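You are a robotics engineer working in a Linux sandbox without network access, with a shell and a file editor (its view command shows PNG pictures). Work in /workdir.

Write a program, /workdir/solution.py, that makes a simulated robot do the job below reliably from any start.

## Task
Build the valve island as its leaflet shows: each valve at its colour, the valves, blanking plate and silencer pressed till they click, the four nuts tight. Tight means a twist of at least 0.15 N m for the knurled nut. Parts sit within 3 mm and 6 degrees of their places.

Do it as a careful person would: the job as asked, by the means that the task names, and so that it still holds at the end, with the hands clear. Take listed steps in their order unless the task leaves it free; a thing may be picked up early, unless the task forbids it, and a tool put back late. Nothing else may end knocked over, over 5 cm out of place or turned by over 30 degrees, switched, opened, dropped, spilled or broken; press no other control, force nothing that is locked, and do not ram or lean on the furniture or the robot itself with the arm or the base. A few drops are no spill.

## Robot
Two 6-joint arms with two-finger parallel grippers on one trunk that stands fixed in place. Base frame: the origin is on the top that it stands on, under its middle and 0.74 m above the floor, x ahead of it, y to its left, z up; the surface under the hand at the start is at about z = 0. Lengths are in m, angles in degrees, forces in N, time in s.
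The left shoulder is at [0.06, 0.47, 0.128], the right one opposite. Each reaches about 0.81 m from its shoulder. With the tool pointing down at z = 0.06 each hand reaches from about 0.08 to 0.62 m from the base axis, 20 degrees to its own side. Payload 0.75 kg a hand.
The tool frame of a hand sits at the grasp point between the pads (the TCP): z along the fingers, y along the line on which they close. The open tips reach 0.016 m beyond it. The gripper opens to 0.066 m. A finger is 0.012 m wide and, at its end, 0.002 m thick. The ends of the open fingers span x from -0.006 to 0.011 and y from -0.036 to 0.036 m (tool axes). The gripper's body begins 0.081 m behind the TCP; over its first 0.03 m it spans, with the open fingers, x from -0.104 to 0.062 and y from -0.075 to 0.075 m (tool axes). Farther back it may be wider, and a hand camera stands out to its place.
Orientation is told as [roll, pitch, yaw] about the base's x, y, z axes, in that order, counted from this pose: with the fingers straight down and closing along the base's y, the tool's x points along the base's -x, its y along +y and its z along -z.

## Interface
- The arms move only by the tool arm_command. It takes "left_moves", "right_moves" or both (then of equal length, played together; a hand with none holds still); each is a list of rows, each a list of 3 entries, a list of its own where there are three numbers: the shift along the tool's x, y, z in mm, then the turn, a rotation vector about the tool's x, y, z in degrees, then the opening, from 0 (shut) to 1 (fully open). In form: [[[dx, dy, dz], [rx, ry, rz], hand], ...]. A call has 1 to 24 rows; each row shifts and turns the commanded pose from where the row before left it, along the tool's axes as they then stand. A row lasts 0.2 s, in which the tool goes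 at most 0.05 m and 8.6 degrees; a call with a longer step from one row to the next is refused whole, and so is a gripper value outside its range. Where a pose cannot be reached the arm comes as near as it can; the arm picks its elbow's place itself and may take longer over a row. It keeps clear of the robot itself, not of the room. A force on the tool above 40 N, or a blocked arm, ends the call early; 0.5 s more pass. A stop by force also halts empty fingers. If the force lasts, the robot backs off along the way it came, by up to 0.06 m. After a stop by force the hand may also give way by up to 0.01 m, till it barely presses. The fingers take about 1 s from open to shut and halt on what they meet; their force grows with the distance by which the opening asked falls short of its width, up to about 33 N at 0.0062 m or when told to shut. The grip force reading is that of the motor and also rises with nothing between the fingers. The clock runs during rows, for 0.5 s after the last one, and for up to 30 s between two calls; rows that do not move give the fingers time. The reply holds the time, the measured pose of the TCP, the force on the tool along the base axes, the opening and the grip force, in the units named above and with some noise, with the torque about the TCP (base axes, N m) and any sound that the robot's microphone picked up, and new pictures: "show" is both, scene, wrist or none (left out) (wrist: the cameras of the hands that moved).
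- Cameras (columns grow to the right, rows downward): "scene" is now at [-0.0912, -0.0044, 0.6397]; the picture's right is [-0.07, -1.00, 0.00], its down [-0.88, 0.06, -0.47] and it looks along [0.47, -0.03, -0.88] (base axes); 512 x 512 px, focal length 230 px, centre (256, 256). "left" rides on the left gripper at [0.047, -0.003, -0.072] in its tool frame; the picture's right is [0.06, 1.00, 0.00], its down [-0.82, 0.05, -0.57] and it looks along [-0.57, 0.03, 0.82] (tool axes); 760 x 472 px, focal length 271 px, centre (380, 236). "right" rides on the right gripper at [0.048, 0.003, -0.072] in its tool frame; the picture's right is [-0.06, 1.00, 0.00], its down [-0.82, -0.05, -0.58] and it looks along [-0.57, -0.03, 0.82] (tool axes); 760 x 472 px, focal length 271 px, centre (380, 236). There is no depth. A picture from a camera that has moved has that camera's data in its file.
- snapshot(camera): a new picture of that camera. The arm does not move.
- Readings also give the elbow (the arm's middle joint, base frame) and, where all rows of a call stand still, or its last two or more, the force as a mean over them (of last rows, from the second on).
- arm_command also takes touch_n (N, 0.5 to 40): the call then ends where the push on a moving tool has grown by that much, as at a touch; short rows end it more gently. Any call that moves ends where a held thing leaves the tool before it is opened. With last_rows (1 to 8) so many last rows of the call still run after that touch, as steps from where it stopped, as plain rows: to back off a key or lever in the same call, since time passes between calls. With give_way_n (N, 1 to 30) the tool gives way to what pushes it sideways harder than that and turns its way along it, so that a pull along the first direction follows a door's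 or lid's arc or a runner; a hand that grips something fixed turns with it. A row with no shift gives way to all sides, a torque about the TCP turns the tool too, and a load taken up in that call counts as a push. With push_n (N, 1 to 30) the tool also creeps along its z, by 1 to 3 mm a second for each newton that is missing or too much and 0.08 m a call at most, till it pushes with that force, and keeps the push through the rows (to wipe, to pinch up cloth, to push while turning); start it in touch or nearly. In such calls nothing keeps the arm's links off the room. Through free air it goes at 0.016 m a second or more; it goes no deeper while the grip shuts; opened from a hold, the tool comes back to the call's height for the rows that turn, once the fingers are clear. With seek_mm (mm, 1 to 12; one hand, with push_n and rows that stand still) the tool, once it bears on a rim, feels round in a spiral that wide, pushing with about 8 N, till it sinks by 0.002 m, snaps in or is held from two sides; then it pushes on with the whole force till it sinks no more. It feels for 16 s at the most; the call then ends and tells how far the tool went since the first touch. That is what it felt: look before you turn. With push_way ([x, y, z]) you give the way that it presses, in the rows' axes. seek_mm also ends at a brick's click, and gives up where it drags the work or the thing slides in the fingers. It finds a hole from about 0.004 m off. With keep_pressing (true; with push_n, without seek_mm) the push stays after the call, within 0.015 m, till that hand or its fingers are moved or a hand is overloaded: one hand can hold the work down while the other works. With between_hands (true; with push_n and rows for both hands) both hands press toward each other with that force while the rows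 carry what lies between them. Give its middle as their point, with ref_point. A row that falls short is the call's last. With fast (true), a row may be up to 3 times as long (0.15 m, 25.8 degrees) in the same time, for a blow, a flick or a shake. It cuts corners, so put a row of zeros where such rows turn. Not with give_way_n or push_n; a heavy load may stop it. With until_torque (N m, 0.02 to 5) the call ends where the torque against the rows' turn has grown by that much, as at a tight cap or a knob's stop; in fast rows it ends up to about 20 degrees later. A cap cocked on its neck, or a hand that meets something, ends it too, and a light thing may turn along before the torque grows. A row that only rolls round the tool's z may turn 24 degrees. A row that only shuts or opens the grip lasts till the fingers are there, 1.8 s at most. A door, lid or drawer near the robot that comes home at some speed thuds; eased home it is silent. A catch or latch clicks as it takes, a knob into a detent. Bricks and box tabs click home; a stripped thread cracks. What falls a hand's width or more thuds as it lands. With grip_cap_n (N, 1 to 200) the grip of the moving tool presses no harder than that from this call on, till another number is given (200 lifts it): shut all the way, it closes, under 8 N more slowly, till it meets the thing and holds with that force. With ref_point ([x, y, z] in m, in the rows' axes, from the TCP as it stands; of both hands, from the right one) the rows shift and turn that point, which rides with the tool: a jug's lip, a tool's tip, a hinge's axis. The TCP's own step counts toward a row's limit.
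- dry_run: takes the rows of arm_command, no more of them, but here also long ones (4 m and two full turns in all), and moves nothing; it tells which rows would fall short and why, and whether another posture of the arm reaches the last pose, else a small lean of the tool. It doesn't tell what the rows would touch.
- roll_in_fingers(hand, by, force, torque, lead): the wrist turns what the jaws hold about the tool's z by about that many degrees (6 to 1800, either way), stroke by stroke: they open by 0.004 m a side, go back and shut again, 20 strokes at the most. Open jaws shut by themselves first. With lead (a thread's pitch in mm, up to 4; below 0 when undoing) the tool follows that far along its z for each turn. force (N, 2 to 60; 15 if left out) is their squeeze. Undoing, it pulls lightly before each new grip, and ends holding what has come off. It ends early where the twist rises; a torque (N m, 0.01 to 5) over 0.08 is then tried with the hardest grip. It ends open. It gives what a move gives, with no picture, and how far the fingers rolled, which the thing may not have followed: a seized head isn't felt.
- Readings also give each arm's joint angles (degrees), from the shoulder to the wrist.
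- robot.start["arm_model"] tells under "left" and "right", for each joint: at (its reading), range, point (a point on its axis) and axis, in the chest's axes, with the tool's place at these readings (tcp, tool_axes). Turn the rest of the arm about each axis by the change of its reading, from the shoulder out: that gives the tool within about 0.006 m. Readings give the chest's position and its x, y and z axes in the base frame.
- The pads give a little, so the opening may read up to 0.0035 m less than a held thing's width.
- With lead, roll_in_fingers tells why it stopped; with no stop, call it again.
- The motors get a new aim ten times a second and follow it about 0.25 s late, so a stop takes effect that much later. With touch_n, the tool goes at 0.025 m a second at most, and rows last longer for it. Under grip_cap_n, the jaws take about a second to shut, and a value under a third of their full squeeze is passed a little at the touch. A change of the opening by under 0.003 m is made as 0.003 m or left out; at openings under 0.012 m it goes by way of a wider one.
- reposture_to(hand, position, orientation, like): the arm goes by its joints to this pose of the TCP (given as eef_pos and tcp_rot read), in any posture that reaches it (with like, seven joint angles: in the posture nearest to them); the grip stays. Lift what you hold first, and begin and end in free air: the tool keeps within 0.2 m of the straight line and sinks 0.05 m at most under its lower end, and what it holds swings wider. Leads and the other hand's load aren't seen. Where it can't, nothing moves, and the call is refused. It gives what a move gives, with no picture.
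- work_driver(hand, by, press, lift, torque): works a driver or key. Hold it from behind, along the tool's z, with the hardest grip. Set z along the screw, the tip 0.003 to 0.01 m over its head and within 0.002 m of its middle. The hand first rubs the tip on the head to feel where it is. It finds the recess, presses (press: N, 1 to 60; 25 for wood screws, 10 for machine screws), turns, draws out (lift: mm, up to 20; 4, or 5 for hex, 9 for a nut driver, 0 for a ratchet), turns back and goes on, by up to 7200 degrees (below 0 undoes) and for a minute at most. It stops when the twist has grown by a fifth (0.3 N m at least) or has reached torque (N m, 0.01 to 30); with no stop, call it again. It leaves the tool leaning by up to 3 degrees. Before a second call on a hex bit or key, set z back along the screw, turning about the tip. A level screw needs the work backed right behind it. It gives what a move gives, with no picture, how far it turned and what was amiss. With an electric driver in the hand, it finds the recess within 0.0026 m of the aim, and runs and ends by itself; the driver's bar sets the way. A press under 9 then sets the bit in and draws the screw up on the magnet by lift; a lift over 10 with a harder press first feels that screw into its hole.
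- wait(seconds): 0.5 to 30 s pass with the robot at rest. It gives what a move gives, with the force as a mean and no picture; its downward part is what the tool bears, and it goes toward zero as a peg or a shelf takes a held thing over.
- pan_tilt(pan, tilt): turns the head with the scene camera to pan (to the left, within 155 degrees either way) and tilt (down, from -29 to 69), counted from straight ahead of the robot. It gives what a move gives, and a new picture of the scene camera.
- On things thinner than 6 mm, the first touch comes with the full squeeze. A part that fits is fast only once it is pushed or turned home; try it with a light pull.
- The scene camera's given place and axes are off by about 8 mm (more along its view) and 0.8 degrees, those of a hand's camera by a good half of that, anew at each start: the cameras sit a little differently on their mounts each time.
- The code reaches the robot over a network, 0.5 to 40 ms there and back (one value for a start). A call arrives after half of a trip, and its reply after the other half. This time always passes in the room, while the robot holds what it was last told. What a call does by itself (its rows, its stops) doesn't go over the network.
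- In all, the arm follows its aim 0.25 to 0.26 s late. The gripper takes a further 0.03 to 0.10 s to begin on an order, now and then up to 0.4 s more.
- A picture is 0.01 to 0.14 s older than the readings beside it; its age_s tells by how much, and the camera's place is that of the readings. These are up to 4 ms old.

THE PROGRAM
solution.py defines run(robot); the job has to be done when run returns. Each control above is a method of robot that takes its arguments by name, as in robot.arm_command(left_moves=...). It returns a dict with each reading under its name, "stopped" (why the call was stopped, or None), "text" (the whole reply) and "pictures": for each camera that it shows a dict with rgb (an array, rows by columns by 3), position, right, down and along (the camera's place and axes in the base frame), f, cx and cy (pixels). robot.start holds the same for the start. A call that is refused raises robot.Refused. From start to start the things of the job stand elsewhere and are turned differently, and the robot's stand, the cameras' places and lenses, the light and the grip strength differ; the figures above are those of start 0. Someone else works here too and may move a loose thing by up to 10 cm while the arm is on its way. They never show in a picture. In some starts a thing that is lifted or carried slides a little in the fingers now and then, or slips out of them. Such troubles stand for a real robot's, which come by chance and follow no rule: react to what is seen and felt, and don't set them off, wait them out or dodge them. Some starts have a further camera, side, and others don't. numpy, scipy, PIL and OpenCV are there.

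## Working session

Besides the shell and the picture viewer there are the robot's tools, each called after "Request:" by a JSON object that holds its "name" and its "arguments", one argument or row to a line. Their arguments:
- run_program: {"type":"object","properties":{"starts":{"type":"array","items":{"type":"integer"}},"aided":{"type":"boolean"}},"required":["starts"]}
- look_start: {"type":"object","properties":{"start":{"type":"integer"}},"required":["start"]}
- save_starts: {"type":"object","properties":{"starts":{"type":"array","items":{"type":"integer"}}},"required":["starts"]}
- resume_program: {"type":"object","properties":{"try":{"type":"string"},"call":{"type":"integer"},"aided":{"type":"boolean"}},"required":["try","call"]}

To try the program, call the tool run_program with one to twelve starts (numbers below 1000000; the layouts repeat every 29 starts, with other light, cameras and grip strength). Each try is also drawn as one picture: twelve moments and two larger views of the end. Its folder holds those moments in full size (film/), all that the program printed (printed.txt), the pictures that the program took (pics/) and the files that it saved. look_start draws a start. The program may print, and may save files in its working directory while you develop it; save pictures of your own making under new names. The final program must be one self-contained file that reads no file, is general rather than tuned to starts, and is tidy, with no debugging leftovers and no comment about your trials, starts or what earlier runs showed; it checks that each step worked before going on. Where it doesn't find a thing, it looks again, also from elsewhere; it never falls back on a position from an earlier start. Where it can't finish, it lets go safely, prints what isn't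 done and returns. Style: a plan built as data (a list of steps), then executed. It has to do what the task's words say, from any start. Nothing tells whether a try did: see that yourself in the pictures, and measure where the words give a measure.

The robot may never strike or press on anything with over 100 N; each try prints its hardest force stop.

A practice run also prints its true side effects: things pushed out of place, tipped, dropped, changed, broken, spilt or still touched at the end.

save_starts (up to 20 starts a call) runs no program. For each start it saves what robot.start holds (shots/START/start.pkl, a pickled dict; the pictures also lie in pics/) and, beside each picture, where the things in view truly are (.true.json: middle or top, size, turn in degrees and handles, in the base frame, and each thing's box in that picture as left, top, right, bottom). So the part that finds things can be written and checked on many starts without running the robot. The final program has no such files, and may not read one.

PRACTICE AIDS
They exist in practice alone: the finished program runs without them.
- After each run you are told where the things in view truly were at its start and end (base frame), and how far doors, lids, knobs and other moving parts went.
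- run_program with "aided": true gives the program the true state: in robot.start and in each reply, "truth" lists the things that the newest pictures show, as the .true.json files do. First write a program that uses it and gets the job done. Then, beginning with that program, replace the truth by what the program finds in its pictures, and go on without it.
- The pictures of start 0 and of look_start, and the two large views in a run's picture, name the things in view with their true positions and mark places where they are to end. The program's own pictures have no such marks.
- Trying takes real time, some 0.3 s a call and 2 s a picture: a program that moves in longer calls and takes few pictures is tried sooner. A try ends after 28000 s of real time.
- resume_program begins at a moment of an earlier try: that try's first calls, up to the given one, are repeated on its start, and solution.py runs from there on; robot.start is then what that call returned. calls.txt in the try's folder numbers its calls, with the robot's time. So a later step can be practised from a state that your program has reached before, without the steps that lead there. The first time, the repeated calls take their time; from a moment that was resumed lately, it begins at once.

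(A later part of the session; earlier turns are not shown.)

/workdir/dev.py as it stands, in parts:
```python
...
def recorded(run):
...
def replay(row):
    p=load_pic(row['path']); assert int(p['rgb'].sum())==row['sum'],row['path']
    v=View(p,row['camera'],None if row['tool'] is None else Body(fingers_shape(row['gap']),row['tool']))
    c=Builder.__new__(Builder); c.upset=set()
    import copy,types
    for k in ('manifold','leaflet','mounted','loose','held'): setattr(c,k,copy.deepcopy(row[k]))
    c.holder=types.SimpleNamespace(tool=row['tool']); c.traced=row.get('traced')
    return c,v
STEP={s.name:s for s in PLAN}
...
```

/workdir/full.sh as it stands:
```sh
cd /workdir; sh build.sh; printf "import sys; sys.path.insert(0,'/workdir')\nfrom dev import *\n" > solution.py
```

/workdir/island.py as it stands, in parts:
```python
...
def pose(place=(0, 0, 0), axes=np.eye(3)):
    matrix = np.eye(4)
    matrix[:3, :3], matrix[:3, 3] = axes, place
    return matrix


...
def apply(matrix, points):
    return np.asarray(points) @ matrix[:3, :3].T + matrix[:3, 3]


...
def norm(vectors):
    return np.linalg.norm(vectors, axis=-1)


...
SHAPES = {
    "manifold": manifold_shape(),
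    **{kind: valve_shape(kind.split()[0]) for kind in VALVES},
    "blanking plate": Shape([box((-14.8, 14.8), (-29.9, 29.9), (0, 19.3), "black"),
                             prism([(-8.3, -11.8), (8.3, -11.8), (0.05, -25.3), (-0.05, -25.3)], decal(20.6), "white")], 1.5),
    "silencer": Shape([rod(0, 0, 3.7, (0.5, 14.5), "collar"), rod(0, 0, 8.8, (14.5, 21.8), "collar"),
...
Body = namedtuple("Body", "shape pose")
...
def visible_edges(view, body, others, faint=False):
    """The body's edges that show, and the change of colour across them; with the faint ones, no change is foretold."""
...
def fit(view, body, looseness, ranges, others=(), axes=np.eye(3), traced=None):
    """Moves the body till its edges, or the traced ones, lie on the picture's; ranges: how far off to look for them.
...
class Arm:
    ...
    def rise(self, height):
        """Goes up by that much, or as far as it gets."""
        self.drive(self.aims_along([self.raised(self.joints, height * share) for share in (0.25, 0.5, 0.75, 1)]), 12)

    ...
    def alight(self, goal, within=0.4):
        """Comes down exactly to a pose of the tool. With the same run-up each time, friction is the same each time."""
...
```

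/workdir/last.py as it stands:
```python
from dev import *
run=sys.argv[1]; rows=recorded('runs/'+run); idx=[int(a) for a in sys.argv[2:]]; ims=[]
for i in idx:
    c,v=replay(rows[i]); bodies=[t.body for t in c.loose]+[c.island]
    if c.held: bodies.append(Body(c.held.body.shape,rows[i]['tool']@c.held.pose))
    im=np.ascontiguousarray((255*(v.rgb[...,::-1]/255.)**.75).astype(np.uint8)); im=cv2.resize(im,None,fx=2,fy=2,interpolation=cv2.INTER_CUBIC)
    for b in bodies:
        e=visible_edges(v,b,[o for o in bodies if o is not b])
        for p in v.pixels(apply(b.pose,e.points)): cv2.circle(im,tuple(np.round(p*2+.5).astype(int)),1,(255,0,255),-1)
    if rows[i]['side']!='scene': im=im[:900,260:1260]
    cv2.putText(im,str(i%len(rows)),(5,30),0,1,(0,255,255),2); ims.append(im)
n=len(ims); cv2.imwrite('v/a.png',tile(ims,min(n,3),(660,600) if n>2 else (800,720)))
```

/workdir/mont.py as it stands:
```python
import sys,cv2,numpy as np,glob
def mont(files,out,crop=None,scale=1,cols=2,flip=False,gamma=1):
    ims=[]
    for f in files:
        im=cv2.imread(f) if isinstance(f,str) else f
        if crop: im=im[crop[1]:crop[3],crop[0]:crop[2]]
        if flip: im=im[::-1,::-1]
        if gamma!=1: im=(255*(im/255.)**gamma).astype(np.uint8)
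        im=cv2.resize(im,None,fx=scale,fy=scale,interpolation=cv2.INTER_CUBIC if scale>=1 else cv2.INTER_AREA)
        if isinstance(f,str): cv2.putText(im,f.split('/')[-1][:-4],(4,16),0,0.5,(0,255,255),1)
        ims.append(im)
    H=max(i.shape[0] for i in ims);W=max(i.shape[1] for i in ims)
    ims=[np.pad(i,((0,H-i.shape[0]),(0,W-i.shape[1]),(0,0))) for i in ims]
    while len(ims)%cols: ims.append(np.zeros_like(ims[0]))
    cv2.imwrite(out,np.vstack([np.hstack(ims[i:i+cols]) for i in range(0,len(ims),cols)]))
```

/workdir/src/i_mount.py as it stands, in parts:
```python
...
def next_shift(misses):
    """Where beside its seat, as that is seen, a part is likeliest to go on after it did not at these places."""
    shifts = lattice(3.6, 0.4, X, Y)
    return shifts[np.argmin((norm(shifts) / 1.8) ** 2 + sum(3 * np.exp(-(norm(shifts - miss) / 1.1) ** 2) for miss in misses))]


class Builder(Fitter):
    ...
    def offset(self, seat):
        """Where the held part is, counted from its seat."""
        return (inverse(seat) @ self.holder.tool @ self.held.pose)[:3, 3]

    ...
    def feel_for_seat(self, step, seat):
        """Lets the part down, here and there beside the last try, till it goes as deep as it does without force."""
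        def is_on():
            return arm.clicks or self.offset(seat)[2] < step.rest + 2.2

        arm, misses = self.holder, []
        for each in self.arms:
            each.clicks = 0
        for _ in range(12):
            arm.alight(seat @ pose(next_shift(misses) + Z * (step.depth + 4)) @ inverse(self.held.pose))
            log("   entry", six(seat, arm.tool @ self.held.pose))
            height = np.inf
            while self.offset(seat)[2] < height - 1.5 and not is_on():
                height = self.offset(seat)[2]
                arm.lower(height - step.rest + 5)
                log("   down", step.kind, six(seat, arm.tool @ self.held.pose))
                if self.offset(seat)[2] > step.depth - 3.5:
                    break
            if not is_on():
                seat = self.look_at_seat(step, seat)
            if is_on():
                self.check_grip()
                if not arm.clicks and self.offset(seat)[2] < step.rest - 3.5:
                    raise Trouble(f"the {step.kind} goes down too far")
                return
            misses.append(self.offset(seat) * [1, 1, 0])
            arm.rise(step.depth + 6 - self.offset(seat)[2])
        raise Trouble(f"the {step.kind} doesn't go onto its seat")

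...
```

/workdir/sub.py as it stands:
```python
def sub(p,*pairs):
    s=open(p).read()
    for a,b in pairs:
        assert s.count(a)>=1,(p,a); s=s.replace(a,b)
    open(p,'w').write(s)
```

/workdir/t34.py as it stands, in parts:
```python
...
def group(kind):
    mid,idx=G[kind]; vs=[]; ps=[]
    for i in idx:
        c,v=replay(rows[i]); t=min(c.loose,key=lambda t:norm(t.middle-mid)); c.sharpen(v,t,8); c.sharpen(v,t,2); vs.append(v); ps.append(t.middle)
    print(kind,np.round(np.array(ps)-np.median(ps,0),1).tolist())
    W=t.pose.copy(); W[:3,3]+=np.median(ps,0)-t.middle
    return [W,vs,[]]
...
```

Request:
{"name": "run_program", "arguments": {
  "starts": [58,59,60,61,62,63]
}}

```text
start 58: the program ran to its end; ended at 1657 s after 1092 calls; force stops 0; side effects: none; picture: runs/050_start58/film.png
truly, at the start (base frame, m): valve manifold middle [0.229, -0.027, 0.025], turned -172.0 degrees; solenoid coil middle [0.213, -0.478, 0.014], turned 73.0 degrees; solenoid coil middle [0.3, -0.512, 0.014], turned -150.0 degrees; solenoid coil middle [0.256, -0.204, 0.014], turned 29.0 degrees; solenoid coil middle [0.2, -0.353, 0.014], turned -40.0 degrees; red valve middle [0.131, 0.273, 0.015], turned 29.0 degrees; knurled nut middle [0.392, 0.125, 0.007], turned -115.0 degrees; green valve middle [0.24, 0.111, 0.015], turned 142.0 degrees; knurled nut middle [0.573, 0.143, 0.007], turned -13.0 degrees; yellow valve middle [0.24, 0.356, 0.015], turned -88.0 degrees; knurled nut middle [0.388, 0.264, 0.007], turned 11.0 degrees; blue valve middle [0.324, 0.168, 0.036], turned -129.0 degrees; knurled nut middle [0.433, 0.224, 0.007], turned 160.0 degrees; silencer middle [0.448, -0.433, 0.009], turned -82.0 degrees; blanking plate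 middle [0.32, -0.338, 0.01], turned 14.0 degrees; valve island leaflet middle [0.601, -0.124, 0.133], turned -104.0 degrees
truly, at the end (base frame, m): valve manifold middle [0.229, -0.027, 0.025], turned -172.0 degrees; solenoid coil middle [0.194, -0.055, 0.08], turned -173.0 degrees; solenoid coil middle [0.289, -0.041, 0.08], turned -172.0 degrees; solenoid coil middle [0.336, -0.035, 0.08], turned -172.0 degrees; solenoid coil middle [0.242, -0.049, 0.08], turned -172.0 degrees; red valve middle [0.334, -0.015, 0.07], turned -171.0 degrees; knurled nut middle [0.336, -0.029, 0.101], turned 61.0 degrees; green valve middle [0.286, -0.022, 0.07], turned -172.0 degrees; knurled nut middle [0.194, -0.05, 0.101], turned -127.0 degrees; yellow valve middle [0.239, -0.029, 0.07], turned -172.0 degrees; knurled nut middle [0.288, -0.036, 0.101], turned 174.0 degrees; blue valve middle [0.191, -0.036, 0.07], turned -172.0 degrees; knurled nut middle [0.241, -0.043, 0.101], turned -24.0 degrees; silencer middle [0.096, -0.058, 0.063], turned -61.0 degrees; blanking plate middle [0.144, -0.043, 0.044], turned -172.0 degrees; silencer holder middle [0.38, -0.405, 0.009], turned -90.0 degrees
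red valve: the left arm didn't get where it was sent

start 59: the program ran to its end; ended at 2010 s after 1222 calls; force stops 0; side effects: none; picture: runs/050_start59/film.png
truly, at the start (base frame, m): valve manifold middle [0.185, -0.215, 0.025], turned 113.0 degrees; solenoid coil middle [0.356, -0.165, 0.014], turned -81.0 degrees; solenoid coil middle [0.468, -0.172, 0.014], turned -6.0 degrees; solenoid coil middle [0.377, -0.32, 0.014], turned -164.0 degrees; solenoid coil middle [0.242, -0.457, 0.014], turned -10.0 degrees; red valve middle [0.318, 0.309, 0.036], turned -109.0 degrees; knurled nut middle [0.172, 0.134, 0.007], turned -73.0 degrees; green valve middle [0.341, 0.068, 0.015], turned -167.0 degrees; knurled nut middle [0.43, 0.117, 0.007], turned 94.0 degrees; yellow valve middle [0.189, 0.341, 0.015], turned 57.0 degrees; knurled nut middle [0.32, 0.147, 0.007], turned -75.0 degrees; blue valve middle [0.061, 0.145, 0.015], turned -21.0 degrees; knurled nut middle [0.447, 0.411, 0.007], turned 77.0 degrees; silencer middle [0.443, -0.411, 0.009], turned -79.0 degrees; blanking plate middle [0.432, -0.254, 0.01], turned -78.0 degrees; valve island leaflet middle [0.627, -0.054, 0.133], turned -92.0 degrees
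truly, at the end (base frame, m): valve manifold middle [0.185, -0.215, 0.025], turned 113.0 degrees; solenoid coil middle [0.207, -0.322, 0.08], turned 113.0 degrees; solenoid coil middle [0.168, -0.233, 0.08], turned 113.0 degrees; solenoid coil middle [0.187, -0.277, 0.08], turned 113.0 degrees; solenoid coil middle [0.149, -0.189, 0.08], turned 112.0 degrees; red valve middle [0.224, -0.313, 0.07], turned 113.0 degrees; knurled nut middle [0.212, -0.319, 0.101], turned 79.0 degrees; green valve middle [0.205, -0.269, 0.07], turned 114.0 degrees; knurled nut middle [0.173, -0.231, 0.101], turned -151.0 degrees; yellow valve middle [0.186, -0.225, 0.07], turned 114.0 degrees; knurled nut middle [0.193, -0.275, 0.101], turned 53.0 degrees; blue valve middle [0.167, -0.181, 0.07], turned 114.0 degrees; knurled nut middle [0.154, -0.187, 0.101], turned -160.0 degrees; silencer middle [0.121, -0.094, 0.063], turned -157.0 degrees; blanking plate middle [0.148, -0.137, 0.044], turned 113.0 degrees; silencer holder middle [0.38, -0.405, 0.009], turned -90.0 degrees

start 60: the program ran to its end; ended at 1557 s after 1028 calls; force stops 0; side effects: none; picture: runs/050_start60/film.png
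truly, at the start (base frame, m): valve manifold middle [0.284, -0.087, 0.025], turned 63.0 degrees; solenoid coil middle [0.094, -0.213, 0.014], turned -74.0 degrees; solenoid coil middle [0.248, -0.452, 0.014], turned -136.0 degrees; solenoid coil middle [0.204, -0.319, 0.014], turned 88.0 degrees; solenoid coil middle [0.273, -0.304, 0.014], turned -27.0 degrees; red valve middle [0.177, 0.233, 0.036], turned -85.0 degrees; knurled nut middle [0.48, 0.084, 0.007], turned 142.0 degrees; green valve middle [0.243, 0.116, 0.036], turned -110.0 degrees; knurled nut middle [0.413, 0.119, 0.007], turned -1.0 degrees; yellow valve middle [0.233, 0.374, 0.015], turned 118.0 degrees; knurled nut middle [0.449, 0.209, 0.007], turned -164.0 degrees; blue valve middle [0.325, 0.15, 0.036], turned -98.0 degrees; knurled nut middle [0.417, 0.285, 0.007], turned 36.0 degrees; silencer middle [0.485, -0.399, 0.009], turned -31.0 degrees; blanking plate middle [0.352, -0.298, 0.01], turned -69.0 degrees; valve island leaflet middle [0.635, -0.136, 0.133], turned -88.0 degrees
truly, at the end (base frame, m): valve manifold middle [0.284, -0.087, 0.025], turned 64.0 degrees; solenoid coil middle [0.216, -0.171, 0.08], turned 64.0 degrees; solenoid coil middle [0.28, -0.042, 0.08], turned 63.0 degrees; solenoid coil middle [0.237, -0.128, 0.08], turned 64.0 degrees; solenoid coil middle [0.259, -0.086, 0.08], turned 63.0 degrees; red valve middle [0.234, -0.18, 0.07], turned 64.0 degrees; knurled nut middle [0.243, -0.131, 0.101], turned -166.0 degrees; green valve middle [0.255, -0.137, 0.07], turned 63.0 degrees; knurled nut middle [0.221, -0.174, 0.101], turned 72.0 degrees; yellow valve middle [0.277, -0.094, 0.07], turned 63.0 degrees; knurled nut middle [0.264, -0.088, 0.101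], turned -109.0 degrees; blue valve middle [0.298, -0.051, 0.07], turned 63.0 degrees; knurled nut middle [0.286, -0.045, 0.101], turned -140.0 degrees; silencer middle [0.335, 0.04, 0.063], turned 173.0 degrees; blanking plate middle [0.319, -0.008, 0.044], turned 64.0 degrees; silencer holder middle [0.38, -0.405, 0.009], turned -90.0 degrees

start 61: the program ran to its end; ended at 1736 s after 1145 calls; force stops 0; side effects: none; picture: runs/050_start61/film.png
truly, at the start (base frame, m): valve manifold middle [0.238, -0.103, 0.025], turned -169.0 degrees; solenoid coil middle [0.306, -0.471, 0.014], turned 19.0 degrees; solenoid coil middle [0.385, -0.499, 0.014], turned 50.0 degrees; solenoid coil middle [0.191, -0.34, 0.014], turned -165.0 degrees; solenoid coil middle [0.447, -0.267, 0.014], turned -80.0 degrees; red valve middle [0.31, 0.271, 0.015], turned -123.0 degrees; knurled nut middle [0.418, 0.041, 0.007], turned 151.0 degrees; green valve middle [0.271, 0.08, 0.015], turned -32.0 degrees; knurled nut middle [0.266, 0.161, 0.007], turned 119.0 degrees; yellow valve middle [0.185, 0.362, 0.015], turned 13.0 degrees; knurled nut middle [0.478, 0.146, 0.007], turned 3.0 degrees; blue valve middle [0.188, 0.183, 0.015], turned 13.0 degrees; knurled nut middle [0.439, 0.206, 0.007], turned -71.0 degrees; silencer middle [0.287, -0.262, 0.009], turned -54.0 degrees; blanking plate middle [0.319, -0.336, 0.01], turned -93.0 degrees; valve island leaflet middle [0.6, -0.148, 0.133], turned -86.0 degrees
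truly, at the end (base frame, m): valve manifold middle [0.237, -0.103, 0.025], turned -169.0 degrees; solenoid coil middle [0.298, -0.115, 0.08], turned -170.0 degrees; solenoid coil middle [0.251, -0.124, 0.08], turned -170.0 degrees; solenoid coil middle [0.204, -0.133, 0.08], turned -170.0 degrees; solenoid coil middle [0.346, -0.105, 0.08], turned -170.0 degrees; red valve middle [0.342, -0.086, 0.07], turned -169.0 degrees; knurled nut middle [0.344, -0.1, 0.101], turned 22.0 degrees; green valve middle [0.295, -0.095, 0.07], turned -169.0 degrees; knurled nut middle [0.297, -0.109, 0.101], turned -45.0 degrees; yellow valve middle [0.247, -0.104, 0.07], turned -169.0 degrees; knurled nut middle [0.203, -0.127, 0.101], turned -46.0 degrees; blue valve middle [0.2, -0.113, 0.07], turned -169.0 degrees; knurled nut middle [0.25, -0.118, 0.101], turned 20.0 degrees; silencer middle [0.106, -0.14, 0.063], turned -58.0 degrees; blanking plate middle [0.153, -0.122, 0.044], turned -169.0 degrees; silencer holder middle [0.38, -0.405, 0.009], turned -90.0 degrees
red valve: the right arm was stopped in row 5 (right hand): the held thing left the tool; the commanded pose is now the measured one
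red valve: the right arm was stopped in row 5 (right hand): the held thing left the tool; the commanded pose is now the measured one

start 62: the program ran to its end; ended at 1837 s after 1225 calls; force stops 0; side effects: none; picture: runs/050_start62/film.png
truly, at the start (base frame, m): valve manifold middle [0.317, -0.107, 0.025], turned 97.0 degrees; solenoid coil middle [0.422, -0.141, 0.014], turned -167.0 degrees; solenoid coil middle [0.438, -0.484, 0.014], turned 53.0 degrees; solenoid coil middle [0.191, -0.337, 0.014], turned -52.0 degrees; solenoid coil middle [0.25, -0.444, 0.014], turned -111.0 degrees; red valve middle [0.273, 0.262, 0.015], turned 26.0 degrees; knurled nut middle [0.245, 0.122, 0.007], turned 143.0 degrees; green valve middle [0.124, 0.081, 0.015], turned -44.0 degrees; knurled nut middle [0.235, 0.177, 0.007], turned 92.0 degrees; yellow valve middle [0.199, 0.366, 0.015], turned -54.0 degrees; knurled nut middle [0.374, 0.208, 0.007], turned 71.0 degrees; blue valve middle [0.158, 0.221, 0.015], turned -177.0 degrees; knurled nut middle [0.484, 0.379, 0.007], turned -106.0 degrees; silencer middle [0.435, -0.342, 0.009], turned -16.0 degrees; blanking plate middle [0.28, -0.336, 0.01], turned -11.0 degrees; valve island leaflet middle [0.622, -0.079, 0.133], turned -80.0 degrees
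truly, at the end (base frame, m): valve manifold middle [0.316, -0.106, 0.025], turned 97.0 degrees; solenoid coil middle [0.3, -0.166, 0.08], turned 97.0 degrees; solenoid coil middle [0.295, -0.119, 0.08], turned 95.0 degrees; solenoid coil middle [0.307, -0.213, 0.08], turned 97.0 degrees; solenoid coil middle [0.289, -0.071, 0.08], turned 97.0 degrees; red valve middle [0.327, -0.211, 0.07], turned 97.0 degrees; knurled nut middle [0.313, -0.213, 0.101], turned -83.0 degrees; green valve middle [0.321, -0.164, 0.07], turned 97.0 degrees; knurled nut middle [0.307, -0.165, 0.101], turned 145.0 degrees; yellow valve middle [0.315, -0.116, 0.07], turned 97.0 degrees; knurled nut middle [0.301, -0.118, 0.101], turned -176.0 degrees; blue valve middle [0.309, -0.068, 0.07], turned 97.0 degrees; knurled nut middle [0.295, -0.07, 0.101], turned 58.0 degrees; silencer middle [0.288, 0.028, 0.063], turned -172.0 degrees; blanking plate middle [0.303, -0.021, 0.044], turned 97.0 degrees; silencer holder middle [0.38, -0.405, 0.009], turned -90.0 degrees
red valve: the left arm didn't get where it was sent
blue nut: the nut doesn't go onto its seat

start 63: the program ran to its end; ended at 1709 s after 1145 calls; force stops 0; side effects: none; picture: runs/050_start63/film.png
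truly, at the start (base frame, m): valve manifold middle [0.299, -0.015, 0.025], turned -137.0 degrees; solenoid coil middle [0.316, -0.243, 0.014], turned -173.0 degrees; solenoid coil middle [0.275, -0.322, 0.014], turned 83.0 degrees; solenoid coil middle [0.091, -0.237, 0.014], turned -39.0 degrees; solenoid coil middle [0.218, -0.267, 0.014], turned 169.0 degrees; red valve middle [0.199, 0.374, 0.015], turned -48.0 degrees; knurled nut middle [0.425, 0.181, 0.007], turned 154.0 degrees; green valve middle [0.164, 0.238, 0.015], turned 89.0 degrees; knurled nut middle [0.473, 0.261, 0.007], turned 153.0 degrees; yellow valve middle [0.33, 0.415, 0.015], turned 136.0 degrees; knurled nut middle [0.564, 0.34, 0.007], turned 45.0 degrees; blue valve middle [0.293, 0.212, 0.015], turned 17.0 degrees; knurled nut middle [0.432, 0.461, 0.007], turned -140.0 degrees; silencer middle [0.275, -0.426, 0.009], turned 118.0 degrees; blanking plate middle [0.42, -0.198, 0.01], turned 114.0 degrees; silencer holder middle [0.38, -0.305, 0.009], turned -90.0 degrees
truly, at the end (base frame, m): valve manifold middle [0.298, -0.015, 0.025], turned -137.0 degrees; solenoid coil middle [0.322, -0.025, 0.08], turned -138.0 degrees; solenoid coil middle [0.285, -0.058, 0.08], turned -138.0 degrees; solenoid coil middle [0.391, 0.039, 0.08], turned -138.0 degrees; solenoid coil middle [0.357, 0.007, 0.08], turned -138.0 degrees; red valve middle [0.378, 0.054, 0.07], turned -137.0 degrees; knurled nut middle [0.317, -0.021, 0.101], turned 53.0 degrees; green valve middle [0.343, 0.022, 0.07], turned -138.0 degrees; knurled nut middle [0.352, 0.011, 0.101], turned 27.0 degrees; yellow valve middle [0.308, -0.011, 0.07], turned -137.0 degrees; knurled nut middle [0.282, -0.054, 0.101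], turned -46.0 degrees; blue valve middle [0.272, -0.043, 0.07], turned -138.0 degrees; knurled nut middle [0.388, 0.044, 0.101], turned 111.0 degrees; silencer middle [0.205, -0.115, 0.063], turned -47.0 degrees; blanking plate middle [0.237, -0.076, 0.044], turned -138.0 degrees; silencer holder middle [0.38, -0.305, 0.009], turned -90.0 degrees
blanking plate: the fingers don't hold the blanking plate as they should
```

```bash
cd /workdir; for r in 58 62 63; do echo == $r; grep -n -B12 -A1 TROUBLE runs/050_start$r/out.txt | grep -v "sank" | cut -c1-170; done
```

```text
== 58
41-gauge right [ 45.  21.  76.  30.  87. 154.] 0.97 299
42-#view 20 right
43-gauge right [ 82. -15. 121. -18.  45. 156.] 0.98 333
44-misses [0.9 1.4 1.9 1.6 1.3 1.8 1.1 1.2 1.5 1.7 1.5 1.1 0.8 2.2 2.  1.6 1.8 1.1 2.  1.2] [(array([-0.33, -0.01, -0.41,  0.14, -2.25, -0.75]), array([ 56.6,  -2.7, -78.
45-#view 21 scene
46-MARK ready 136.1
47-STEP red valve
48-#view 22 left
49-   identify [137. 269.   0.] red valve [140. 273.  15.] [1.   8.56] 0.65
50-move red valve [140. 273.  15.] left 25.4 9 lean 30 [170. 250.   0.]
51-#view 23 left
52-      short [-11.67   2.76  17.81] [115.37 293.33  43.77]
53:TROUBLE red valve the left arm didn't get where it was sent
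54-#view 24 scene
== 62
41-gauge right [ 65.  49.  22.  -5. 113. 151.] 0.98 343
42-#view 20 right
43-gauge right [ 45.  13.  82.   8.  84. 156.] 0.98 238
44-misses [0.9 0.8 1.1 2.1 2.9 1.4 2.4 2.  0.8 1.1 1.1 2.7 1.6 1.6 1.5 2.3 3.3 2.6 8.5 0.5] [(array([-0.67, -0.02,  0.17,  4.35, -0.12, -2.06]), array([ 49.5,  -0.1, -74.
45-#view 21 scene
46-MARK ready 127.7
47-STEP red valve
48-#view 22 left
49-   identify [275. 263.   0.] red valve [274. 267.  15.] [1.   8.69] 0.75
50-   identify [238. 178.   0.] nut [238. 181.   7.] [1.   7.26] 0.97
51-move red valve [274. 267.  15.] left 22.4 9 lean 45 [195. -50.   0.]
52-      short [ 1.    0.05 15.32] [214.95 298.11  69.33]
53:TROUBLE red valve the left arm didn't get where it was sent
54-#view 23 scene
--
856-   island 0.63 187 [ 0.19  0.5  -0.26 -0.01 -0.   -0.14]
857-   rel [-1.42  0.63 14.11  0.9   0.54  0.01]
858-      miss [-0.35  0.49  0.31] [-0.05 -0.01 -0.07  0.13  0.23 -0.17]
859-      miss [-0.2  -0.4  -0.25] [ 0.   -0.14  0.34 -0.13 -0.38 -0.09]
860-   entry [ 1.22  2.91 15.76  0.21  0.02  0.16]
861-      lowered [-0.07  0.23 -0.29]
862-   down nut [ 1.15  2.73 15.49  0.63  0.58  0.14]
863-#view 186 left
864-   slid? 0.76 0.67 [ 0.09  1.23  2.24  2.15 -0.13 -0.01]
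865-   held 0.76 58 [ 0.03 -0.02 -0.09  0.01  0.01  0.  ]
866-   island 0.62 185 [ 0.39  0.38 -0.24 -0.   -0.01 -0.12]
867-   rel [ 1.2   2.93 15.38  0.64  0.61  0.14]
868:TROUBLE blue nut the nut doesn't go onto its seat
== 63
270-MARK silencer 539.8
271-STEP blanking plate
272-#view 74 right
273-   identify [ 416. -195.    0.] blanking plate [ 419. -197.   10.] [1.   8.35] 0.69
274-move blanking plate [ 419. -197.   10.] right 6.0 60 lean 0 None
275-#view 75 right
276-#view 76 right
277-   near 0.74 [ 0.62  0.02 -0.85 -0.02 -0.13  0.1 ]
278-      miss [ 0.76 -0.2   0.62] [-0.1   0.08 -0.27  0.06  0.28 -0.  ]
279-#view 77 right
280-   gripped 0.79 136 [ 0.44  0.14 -0.16  0.12 -0.07  0.  ]
281-   ! time_s: 557.9 | stopped in row 6 (right hand): the held thing left the tool; the commanded pose is now the measured one ([419.2, -196.7, 45.7], [-1.7, -0.5, 0.7]
282:TROUBLE blanking plate the fingers don't hold the blanking plate as they should
283-#view 78 scene
```

```bash
cd /workdir && sh show.sh 050_start62 "STEP blue nut" 60 | cut -c1-210; sh show.sh 050_start58 "STEP red valve" 14 | cut -c1-200;  sh show.sh 050_start62 "STEP red valve" 10 | cut -c1-200; python last.py 050_start62 173 174 175
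```

```text
#163 STEP blue nut
#164 identify [480 378 0] nut [483 386 7] [1 6.8] 0.96
move nut [483 386 7] left 2.7 23 lean 15 None
#166 near 0.0 [0 0 0 0 0 0]
#167 identify [484 386 0] green valve [446 404 15] [0 0] 0.04
#169 identify [429 423 0] nut [432 433 7] [1 6.8] 0.98
move nut [432 433 7] left 2.7 23 lean 15 None
#170 identify [578 494 0] yellow valve [605 449 15] [0 0.1] 0.12
 identify [592 464 0] blue valve [588 495 36] [0 0.1] 0.09
#171 near 0.95 [0.1 0.3 0.2 0 0 0]
#172 gripped 0.83 67 [1.1 0 0.3 0 0 0]
#173 held 0.91 69 [0 0 0.4 0 0 0] island 0.66 205 [-0.2 0.1 -0.3 0 0 -0.1] rel [1.1 -0.5 32.6 -0.2 0 -0.3]
#174 held 0.95 72 [0 0 0.3 -0.1 0 0] island 0.64 191 [-0.1 0.4 -0.2 0 0 -0.1] rel [0.5 -1.7 17.8 -0.2 -0.2 -0.1]
 entry [0.4 0.2 15.2 -0.1 -0.2 -0.1]
 down nut [-0.5 0.4 10.7 0.5 0.4 0.1]
#175 held 0.89 68 [0 0.2 0.1 -0.2 0 0] island 0.62 183 [0 0.2 -0.3 0 0 -0.1] rel [-0.3 0.8 10.8 0.3 0.3 0.1]
 entry [0.9 -0.9 14.9 0.1 -0.2 -0.1]
 down nut [0.2 -0.1 13.4 0.6 0.1 -0.1]
#176 held 0.88 67 [0 0 0.1 -0.1 0 0] island 0.62 184 [0.2 0.3 -0.4 0 0 -0.2] rel [-0.1 0.1 13.5 0.5 0.1 -0.1]
 entry [0.3 -1.2 16 0 0.1 0.1]
 down nut [-0.3 0.6 11.1 0.9 0.9 0]
#177 held 0.88 67 [0 0.5 -0.1 0.1 0 0] island 0.61 179 [0 0.4 -0.3 0 0 -0.1] rel [-0.4 0.8 11 1 0.9 0]
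 entry [0.8 -1.6 15.9 -0.1 0.2 -0.1]
 down nut [0.1 -0.4 14.2 0.6 0.5 -0.2]
#178 held 0.92 70 [0 0 -0.1 0 -0.1 0] island 0.6 175 [0.2 0.2 -0.4 0 0 -0.2] rel [0.2 -0.1 14.2 0.6 0.4 -0.2]
 entry [-1.4 -1.7 15.5 0 0 -0.1]
 down nut [-1.6 -1.5 15.3 0.6 0.4 -0.2]
#179 held 0.93 71 [0 0 0 -0.1 0 0] island 0.65 182 [0.3 0.2 -0.4 0 0 -0.1] rel [-1.7 -1.5 15.5 0.5 0.4 -0.2]
 entry [1.3 -1.7 15.4 0 0.1 0.1]
 down nut [1.1 -1.6 15.3 0.4 0.5 0.1]
#180 held 0.96 73 [0 -0.1 0 0 0 0] island 0.6 179 [0.1 0.5 -0.5 0 0 -0.1] rel [0.9 -1.9 15.4 0.4 0.5 0.1]
 entry [2 0.7 15.6 0.1 0.2 -0.3]
 down nut [-0.5 0.6 11 0.7 0.8 0.3]
#181 held 0.88 67 [0 0.1 0.3 0.1 0 0] island 0.6 184 [0.2 0.3 -0.4 0 0 -0.1] rel [-0.4 0.9 11.2 0.8 0.7 0.3]
 entry [2.2 0.3 15.6 -0.2 0 0.3]
 down nut [0 0.8 11.7 0.7 0.8 0.3]
#182 held 0.88 67 [0 -0.1 0.1 0 0 0] island 0.64 192 [0.2 0.5 -0.4 0 0 -0.1] rel [-0.1 0.5 11.8 0.6 0.8 0.3]
 entry [1.8 -0.2 15.5 0 0 -0.1]
 down nut [0.8 0.3 14.2 0.6 0.5 -0.1]
#183 held 0.84 64 [0 0 0 0 0 0] island 0.63 184 [0.4 0.5 -0.3 0 0 -0.1] rel [0.7 0.5 14.1 0.6 0.5 -0.1]
 entry [2.4 0.1 15.3 -0.1 0 0.2]
 down nut [2.4 0.5 15.2 0.3 0.3 0.1]
#184 held 0.87 66 [0 -0.2 -0.1 0.1 0 0] island 0.62 178 [0.3 0.5 -0.3 0 0 -0.2] rel [2.5 0.3 15.1 0.3 0.3 0.1]
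 entry [-2.1 0.4 16.2 0 0 -0.2]
 down nut [-1.4 0.8 14 0.9 0.6 0]
#185 held 0.84 64 [0 0 0.1 0 0 0] island 0.63 187 [0.2 0.5 -0.3 0 0 -0.1] rel [-1.4 0.6 14.1 0.9 0.5 0]
 entry [1.2 2.9 15.8 0.2 0 0.2]
 down nut [1.1 2.7 15.5 0.6 0.6 0.1]
#186 slid? 0.76 0.67 [0.1 1.2 2.2 2.1 -0.1 0] held 0.76 58 [0 0 -0.1 0 0 0] island 0.62 185 [0.4 0.4 -0.2 0 0 -0.1] rel [1.2 2.9 15.4 0.6 0.6 0.1]
TROUBLE blue nut the nut doesn't go onto its seat
#187 manifold 0.84 0.87 [319 -97]
#188 identify [222 -100 0] nut [221 -99 7] [1 6.9] 0.99
 identify [66 18 0] blanking plate [44 4 10] [0 7.6] 0.25
move nut [221 -99 7] right 0.7 23 lean 0 None
#189 identify [264 -104 0] coil [235 -103 14] [0 0.1] 0.12
#190 near 0.9 [0.1 0.3 -0.5 -0.1 0.1 1.8]
#191 gripped 0.95 91 [0.4 -0.1 0.1 -0.4 0 0]
#192 held 0.95 86 [0 0.2 -0.2 0.5 0 0] island 0.72 464 [0.6 -0.1 0.3 0 0 -0.1] rel [-1.2 0.7 30.4 0.6 0 -0.1]
#193 held 0.95 86 [0 0 -0.1 -0.1 0 0] island 0.67 382 [0.4 -0.2 0.3 0 0 -0.1] rel [-0.7 -0.2 18.5 -0.1 0 -0.2]
 entry [-0.5 0.1 16.4 0.1 -0.2 0.3]
#21 STEP red valve
#22 identify [137 269 0] red valve [140 273 15] [1 8.6] 0.65
move red valve [140 273 15] left 25.4 9 lean 30 [170 250 0]
#23 short [-11.7 2.8 17.8] [115.4 293.3 43.8]
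TROUBLE red valve the left arm didn't get where it was sent
#24 manifold 0.89 1.0 [232 -32]
#25 identify [136 269 0] red valve [139 274 15] [1 8.6] 0.72
move red valve [139 274 15] left 24.4 60 lean 29 [170 250 0]
#27 near 0.69 [0 0.1 -0.1 0.1 -0.1 -0.1]
#28 gripped 0.69 183 [-0.5 -0.3 -0.1 0 -0.3 -0.4]
#29 held 0.87 236 [-0.2 0.1 0.1 0 0.2 0]
move red valve [169 250 36] left 0.0 30 lean 0 None
#30 identify [196 276 0] blue valve [160 278 15] [0 0.1] 0.11
#31 near 0.53 [0.2 0.1 -0.1 0.1 -0.1 0.2]
#21 STEP red valve
#22 identify [275 263 0] red valve [274 267 15] [1 8.7] 0.75
 identify [238 178 0] nut [238 181 7] [1 7.3] 0.97
move red valve [274 267 15] left 22.4 9 lean 45 [195 -50 0]
 short [1 0.1 15.3] [214.9 298.1 69.3]
TROUBLE red valve the left arm didn't get where it was sent
#23 manifold 0.95 0.98 [319 -97]
#24 identify [275 263 0] red valve [274 266 15] [1 8.6] 0.63
 identify [238 178 0] nut [238 181 7] [1 6.4] 0.97
 identify [332 284 0] green valve [301 273 36] [0 6.6] 0.24
```

View /workdir/v/a.png

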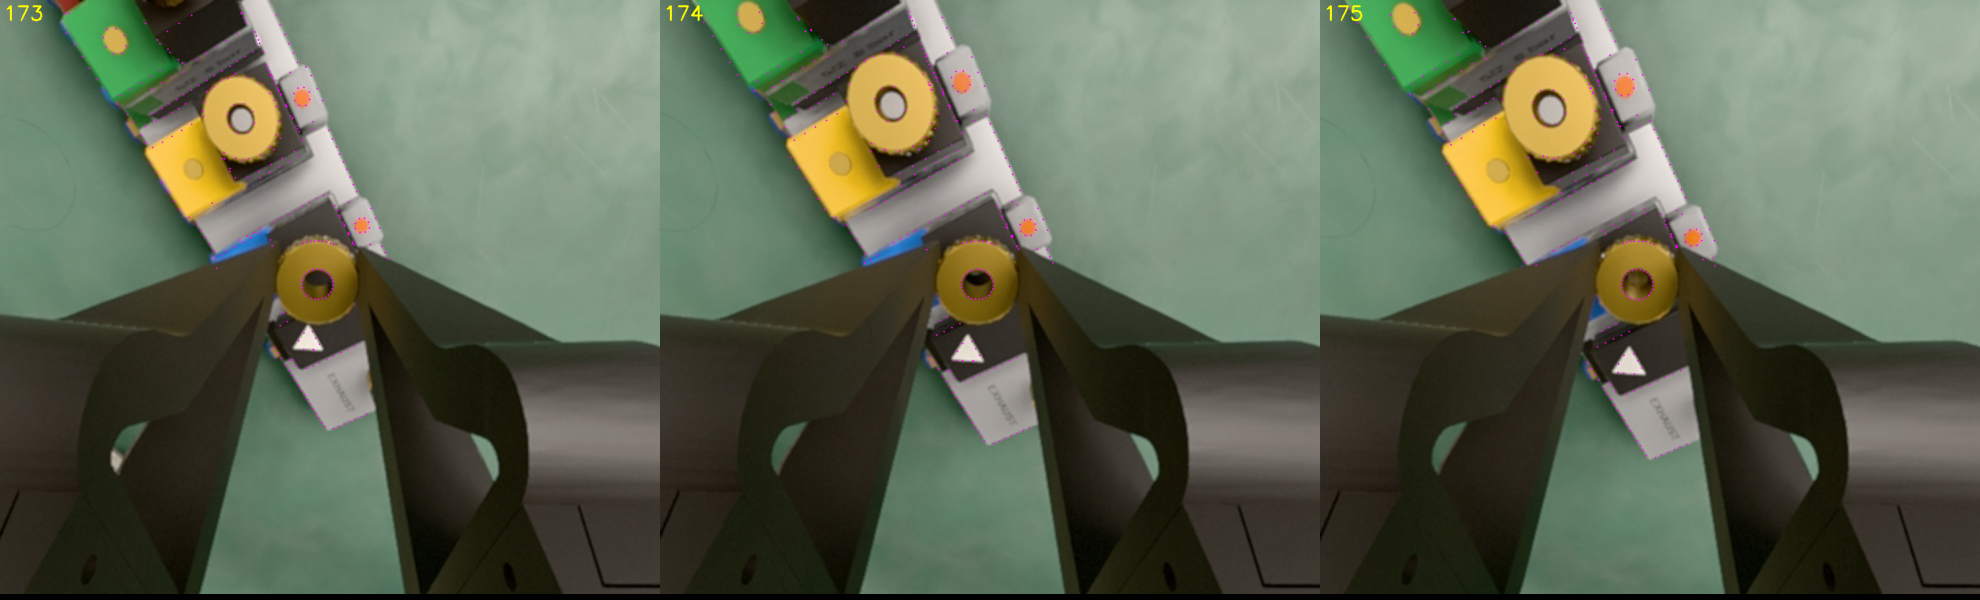

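```bash
cd /workdir && sh show.sh 050_start62 "#193" 6 | cut -c1-200; cat > t82.py <<'E'
from dev import *
I.log=lambda *a:0
rows=recorded('runs/050_start62')
for i in (171,172,173,175,179,190,191,192,193):
    r=rows[i]; c,v=replay(r); out='%d %s'%(i,r['side'])
    b=Body(SHAPES['nut'],r['tool']@c.held.pose) if c.held else min(c.loose,key=lambda t:norm(t.middle-r['tool'][:3,3])).body
    e=visible_edges(v,b,[],faint=True); f=fit(v,b,[6,6,8,.3,.3,.1],(5,4,3,2),traced=e)
    out+=' nut %s q%.2f'%((f.pose-b.pose)[:3,3].round(1),f.quality)
    if i not in (171,172,190,191):
        f=fit(v,c.island,[5,5,8,1,1,1],(4,3,2,2),[b]); p=[*STEP['blue nut'].seat]
        out+=' island %s q%.2f'%((apply(f.pose,p)-apply(c.manifold,p)).round(1),f.quality)
    print(out,np.degrees(r['read']).round())
E
python t82.py; cat > t83.py <<'E'
import re,glob,numpy as np,collections
D=collections.defaultdict(list)
for f in sorted(glob.glob('runs/04[56]*/out.txt')+glob.glob('runs/05*/out.txt')):
    L=open(f).read().split('\n')
    for i,l in enumerate(L):
        m=re.match(r'\s+down (.*?) \[(.*)\]',l)
        if m: D[m.group(1).split()[-1]].append(round(float(m.group(2).split()[2]),1))
for k,v in D.items(): print(k,len(v),sorted(v))
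E
python t83.py
```

```text
171 left nut [-0.3  0.1  1. ] q0.90 [-5. 23. 96. -4. 76.  2.]
172 left nut [ 1.8  1.1 -4.1] q0.84 [-5. 24. 99. -4. 72.  2.]
173 left nut [-0.1 -0.1  0.7] q0.90 island [-0.1 -0.4 -0.7] q0.65 [ -61.   44.   38.  -16.   88. -128.]
175 left nut [-0.1 -0.2  0.2] q0.78 island [-0.1 -0.1 -0.7] q0.62 [ -61.   43.   45.  -16.   82. -127.]
179 left nut [-0.   0.1 -0. ] q0.72 island [-0.2  0.2 -0.8] q0.64 [ -61.   42.   45.  -16.   82. -126.]
190 right nut [-0.5  0.3 -1.1] q0.80 [ 66.  17. 104.  -1.  62. -90.]
191 right nut [ 1.3 -0.1  1.6] q0.86 [ 66.  20. 105.  -1.  58. -90.]
192 right nut [0.5 0.1 0.7] q0.96 island [0.1 0.6 0.4] q0.71 [  59.   23.   74.   -1.   86. -131.]
193 right nut [-0.  -0.  -0.1] q0.80 island [0.2 0.4 0.4] q0.68 [  59.   23.   76.   -1.   84. -131.]
valve 74 [-0.8, -0.7, -0.6, -0.3, -0.3, -0.3, -0.2, -0.2, -0.1, -0.1, -0.1, -0.1, 0.0, 0.0, 0.1, 0.1, 0.2, 0.2, 0.2, 0.3, 0.3, 0.3, 0.4, 0.5, 0.5, 0.5, 0.5, 0.5, 0.5, 0.5, 0.5, 0.6, 0.7, 0.7, 0.7, 0.7, 0.7, 0.8, 0.8, 0.8, 0.8, 0.8, 0.9, 0.9, 0.9, 0.9, 0.9, 0.9, 1.0, 1.0, 1.0, 1.0, 1.0, 1.0, 1.1, 1.1, 1.1, 1.2, 1.2, 1.2, 1.2, 1.2, 1.4, 1.4, 1.4, 1.6, 1.6, 1.8, 2.9, 3.1, 4.4, 4.5, 6.4, 9.9]
silencer 18 [0.6, 1.2, 1.3, 1.3, 1.4, 1.4, 1.5, 1.5, 1.6, 1.6, 1.7, 1.7, 1.8, 1.8, 1.8, 1.8, 2.0, 2.1]
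plate 21 [-0.9, -0.5, -0.3, -0.2, -0.2, -0.1, -0.0, 0.0, 0.1, 0.2, 0.3, 0.3, 0.3, 0.4, 0.5, 0.6, 0.8, 0.9, 6.6, 6.9, 8.4]
coil 89 [-1.2, -1.1, -1.1, -1.1, -1.1, -1.0, -1.0, -0.9, -0.9, -0.9, -0.9, -0.8, -0.8, -0.8, -0.8, -0.8, -0.7, -0.7, -0.7, -0.7, -0.7, -0.7, -0.6, -0.6, -0.6, -0.6, -0.6, -0.6, -0.5, -0.5, -0.5, -0.5, -0.5, -0.5, -0.5, -0.4, -0.4, -0.4, -0.4, -0.3, -0.3, -0.3, -0.3, -0.3, -0.3, -0.3, -0.3, -0.2, -0.2, -0.2, -0.2, -0.2, -0.1, -0.1, 0.1, 0.1, 0.1, 0.1, 0.1, 0.2, 0.3, 0.3, 0.3, 0.3, 0.6, 0.7, 1.0, 1.2, 1.7, 2.0, 2.5, 7.8, 8.9, 11.9, 13.4, 14.1, 15.3, 21.8, 28.2, 31.1, 37.0, 37.6, 39.0, 39.1, 39.3, 39.3, 39.3, 39.4, 39.5]
nut 79 [4.3, 5.8, 6.3, 6.4, 6.6, 6.8, 6.8, 6.8, 6.8, 6.9, 6.9, 6.9, 7.0, 7.0, 7.0, 7.0, 7.1, 7.2, 7.2, 7.3, 7.3, 7.3, 7.3, 7.3, 7.3, 7.4, 7.5, 7.5, 7.5, 7.5, 7.6, 7.6, 7.7, 7.7, 7.7, 7.7, 7.7, 7.8, 7.8, 7.8, 7.8, 7.9, 7.9, 7.9, 7.9, 7.9, 8.0, 8.0, 8.0, 8.1, 8.1, 8.3, 8.3, 8.4, 8.4, 8.4, 8.5, 8.6, 8.6, 8.8, 8.9, 9.0, 9.3, 9.7, 10.1, 10.3, 10.7, 10.8, 11.0, 11.1, 11.7, 13.4, 14.0, 14.2, 14.2, 15.2, 15.3, 15.3, 15.5]
```

```bash
cd /workdir && python - <<'E'
from sub import sub
sub('src/i_mount.py',('''        def is_on():
            return arm.clicks or self.offset(seat)[2] < step.rest + 2.2

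        arm, misses = self.holder, []
''','''        def deep_enough(offset):
            """Where the part has twice been stopped higher than it could be, the heights are counted from there."""
            rim = sorted([step.depth] * 2 + [stop[2] for stop in stops])[-2]
            return offset[2] < step.rest + 2.2 + min(rim - step.depth, 2.5)

        def is_on():
            return arm.clicks or deep_enough(self.offset(seat))

        arm, stops = self.holder, []
'''),('''            arm.alight(seat @ pose(next_shift(misses) + Z''','''            shift = next_shift([stop * [1, 1, 0] for stop in stops if not deep_enough(stop)])
            arm.alight(seat @ pose(shift + Z'''),
('''            misses.append(self.offset(seat) * [1, 1, 0])
            arm.rise(step.depth + 6 - self.offset(seat)[2])
''','''            stops.append(self.offset(seat))
            arm.rise(max(step.depth + 6 - self.offset(seat)[2], 5))
        arm.failures.append(arm.tool)
'''))
E
sh full.sh; python -c "import dev"
```

```text
(no output)
```

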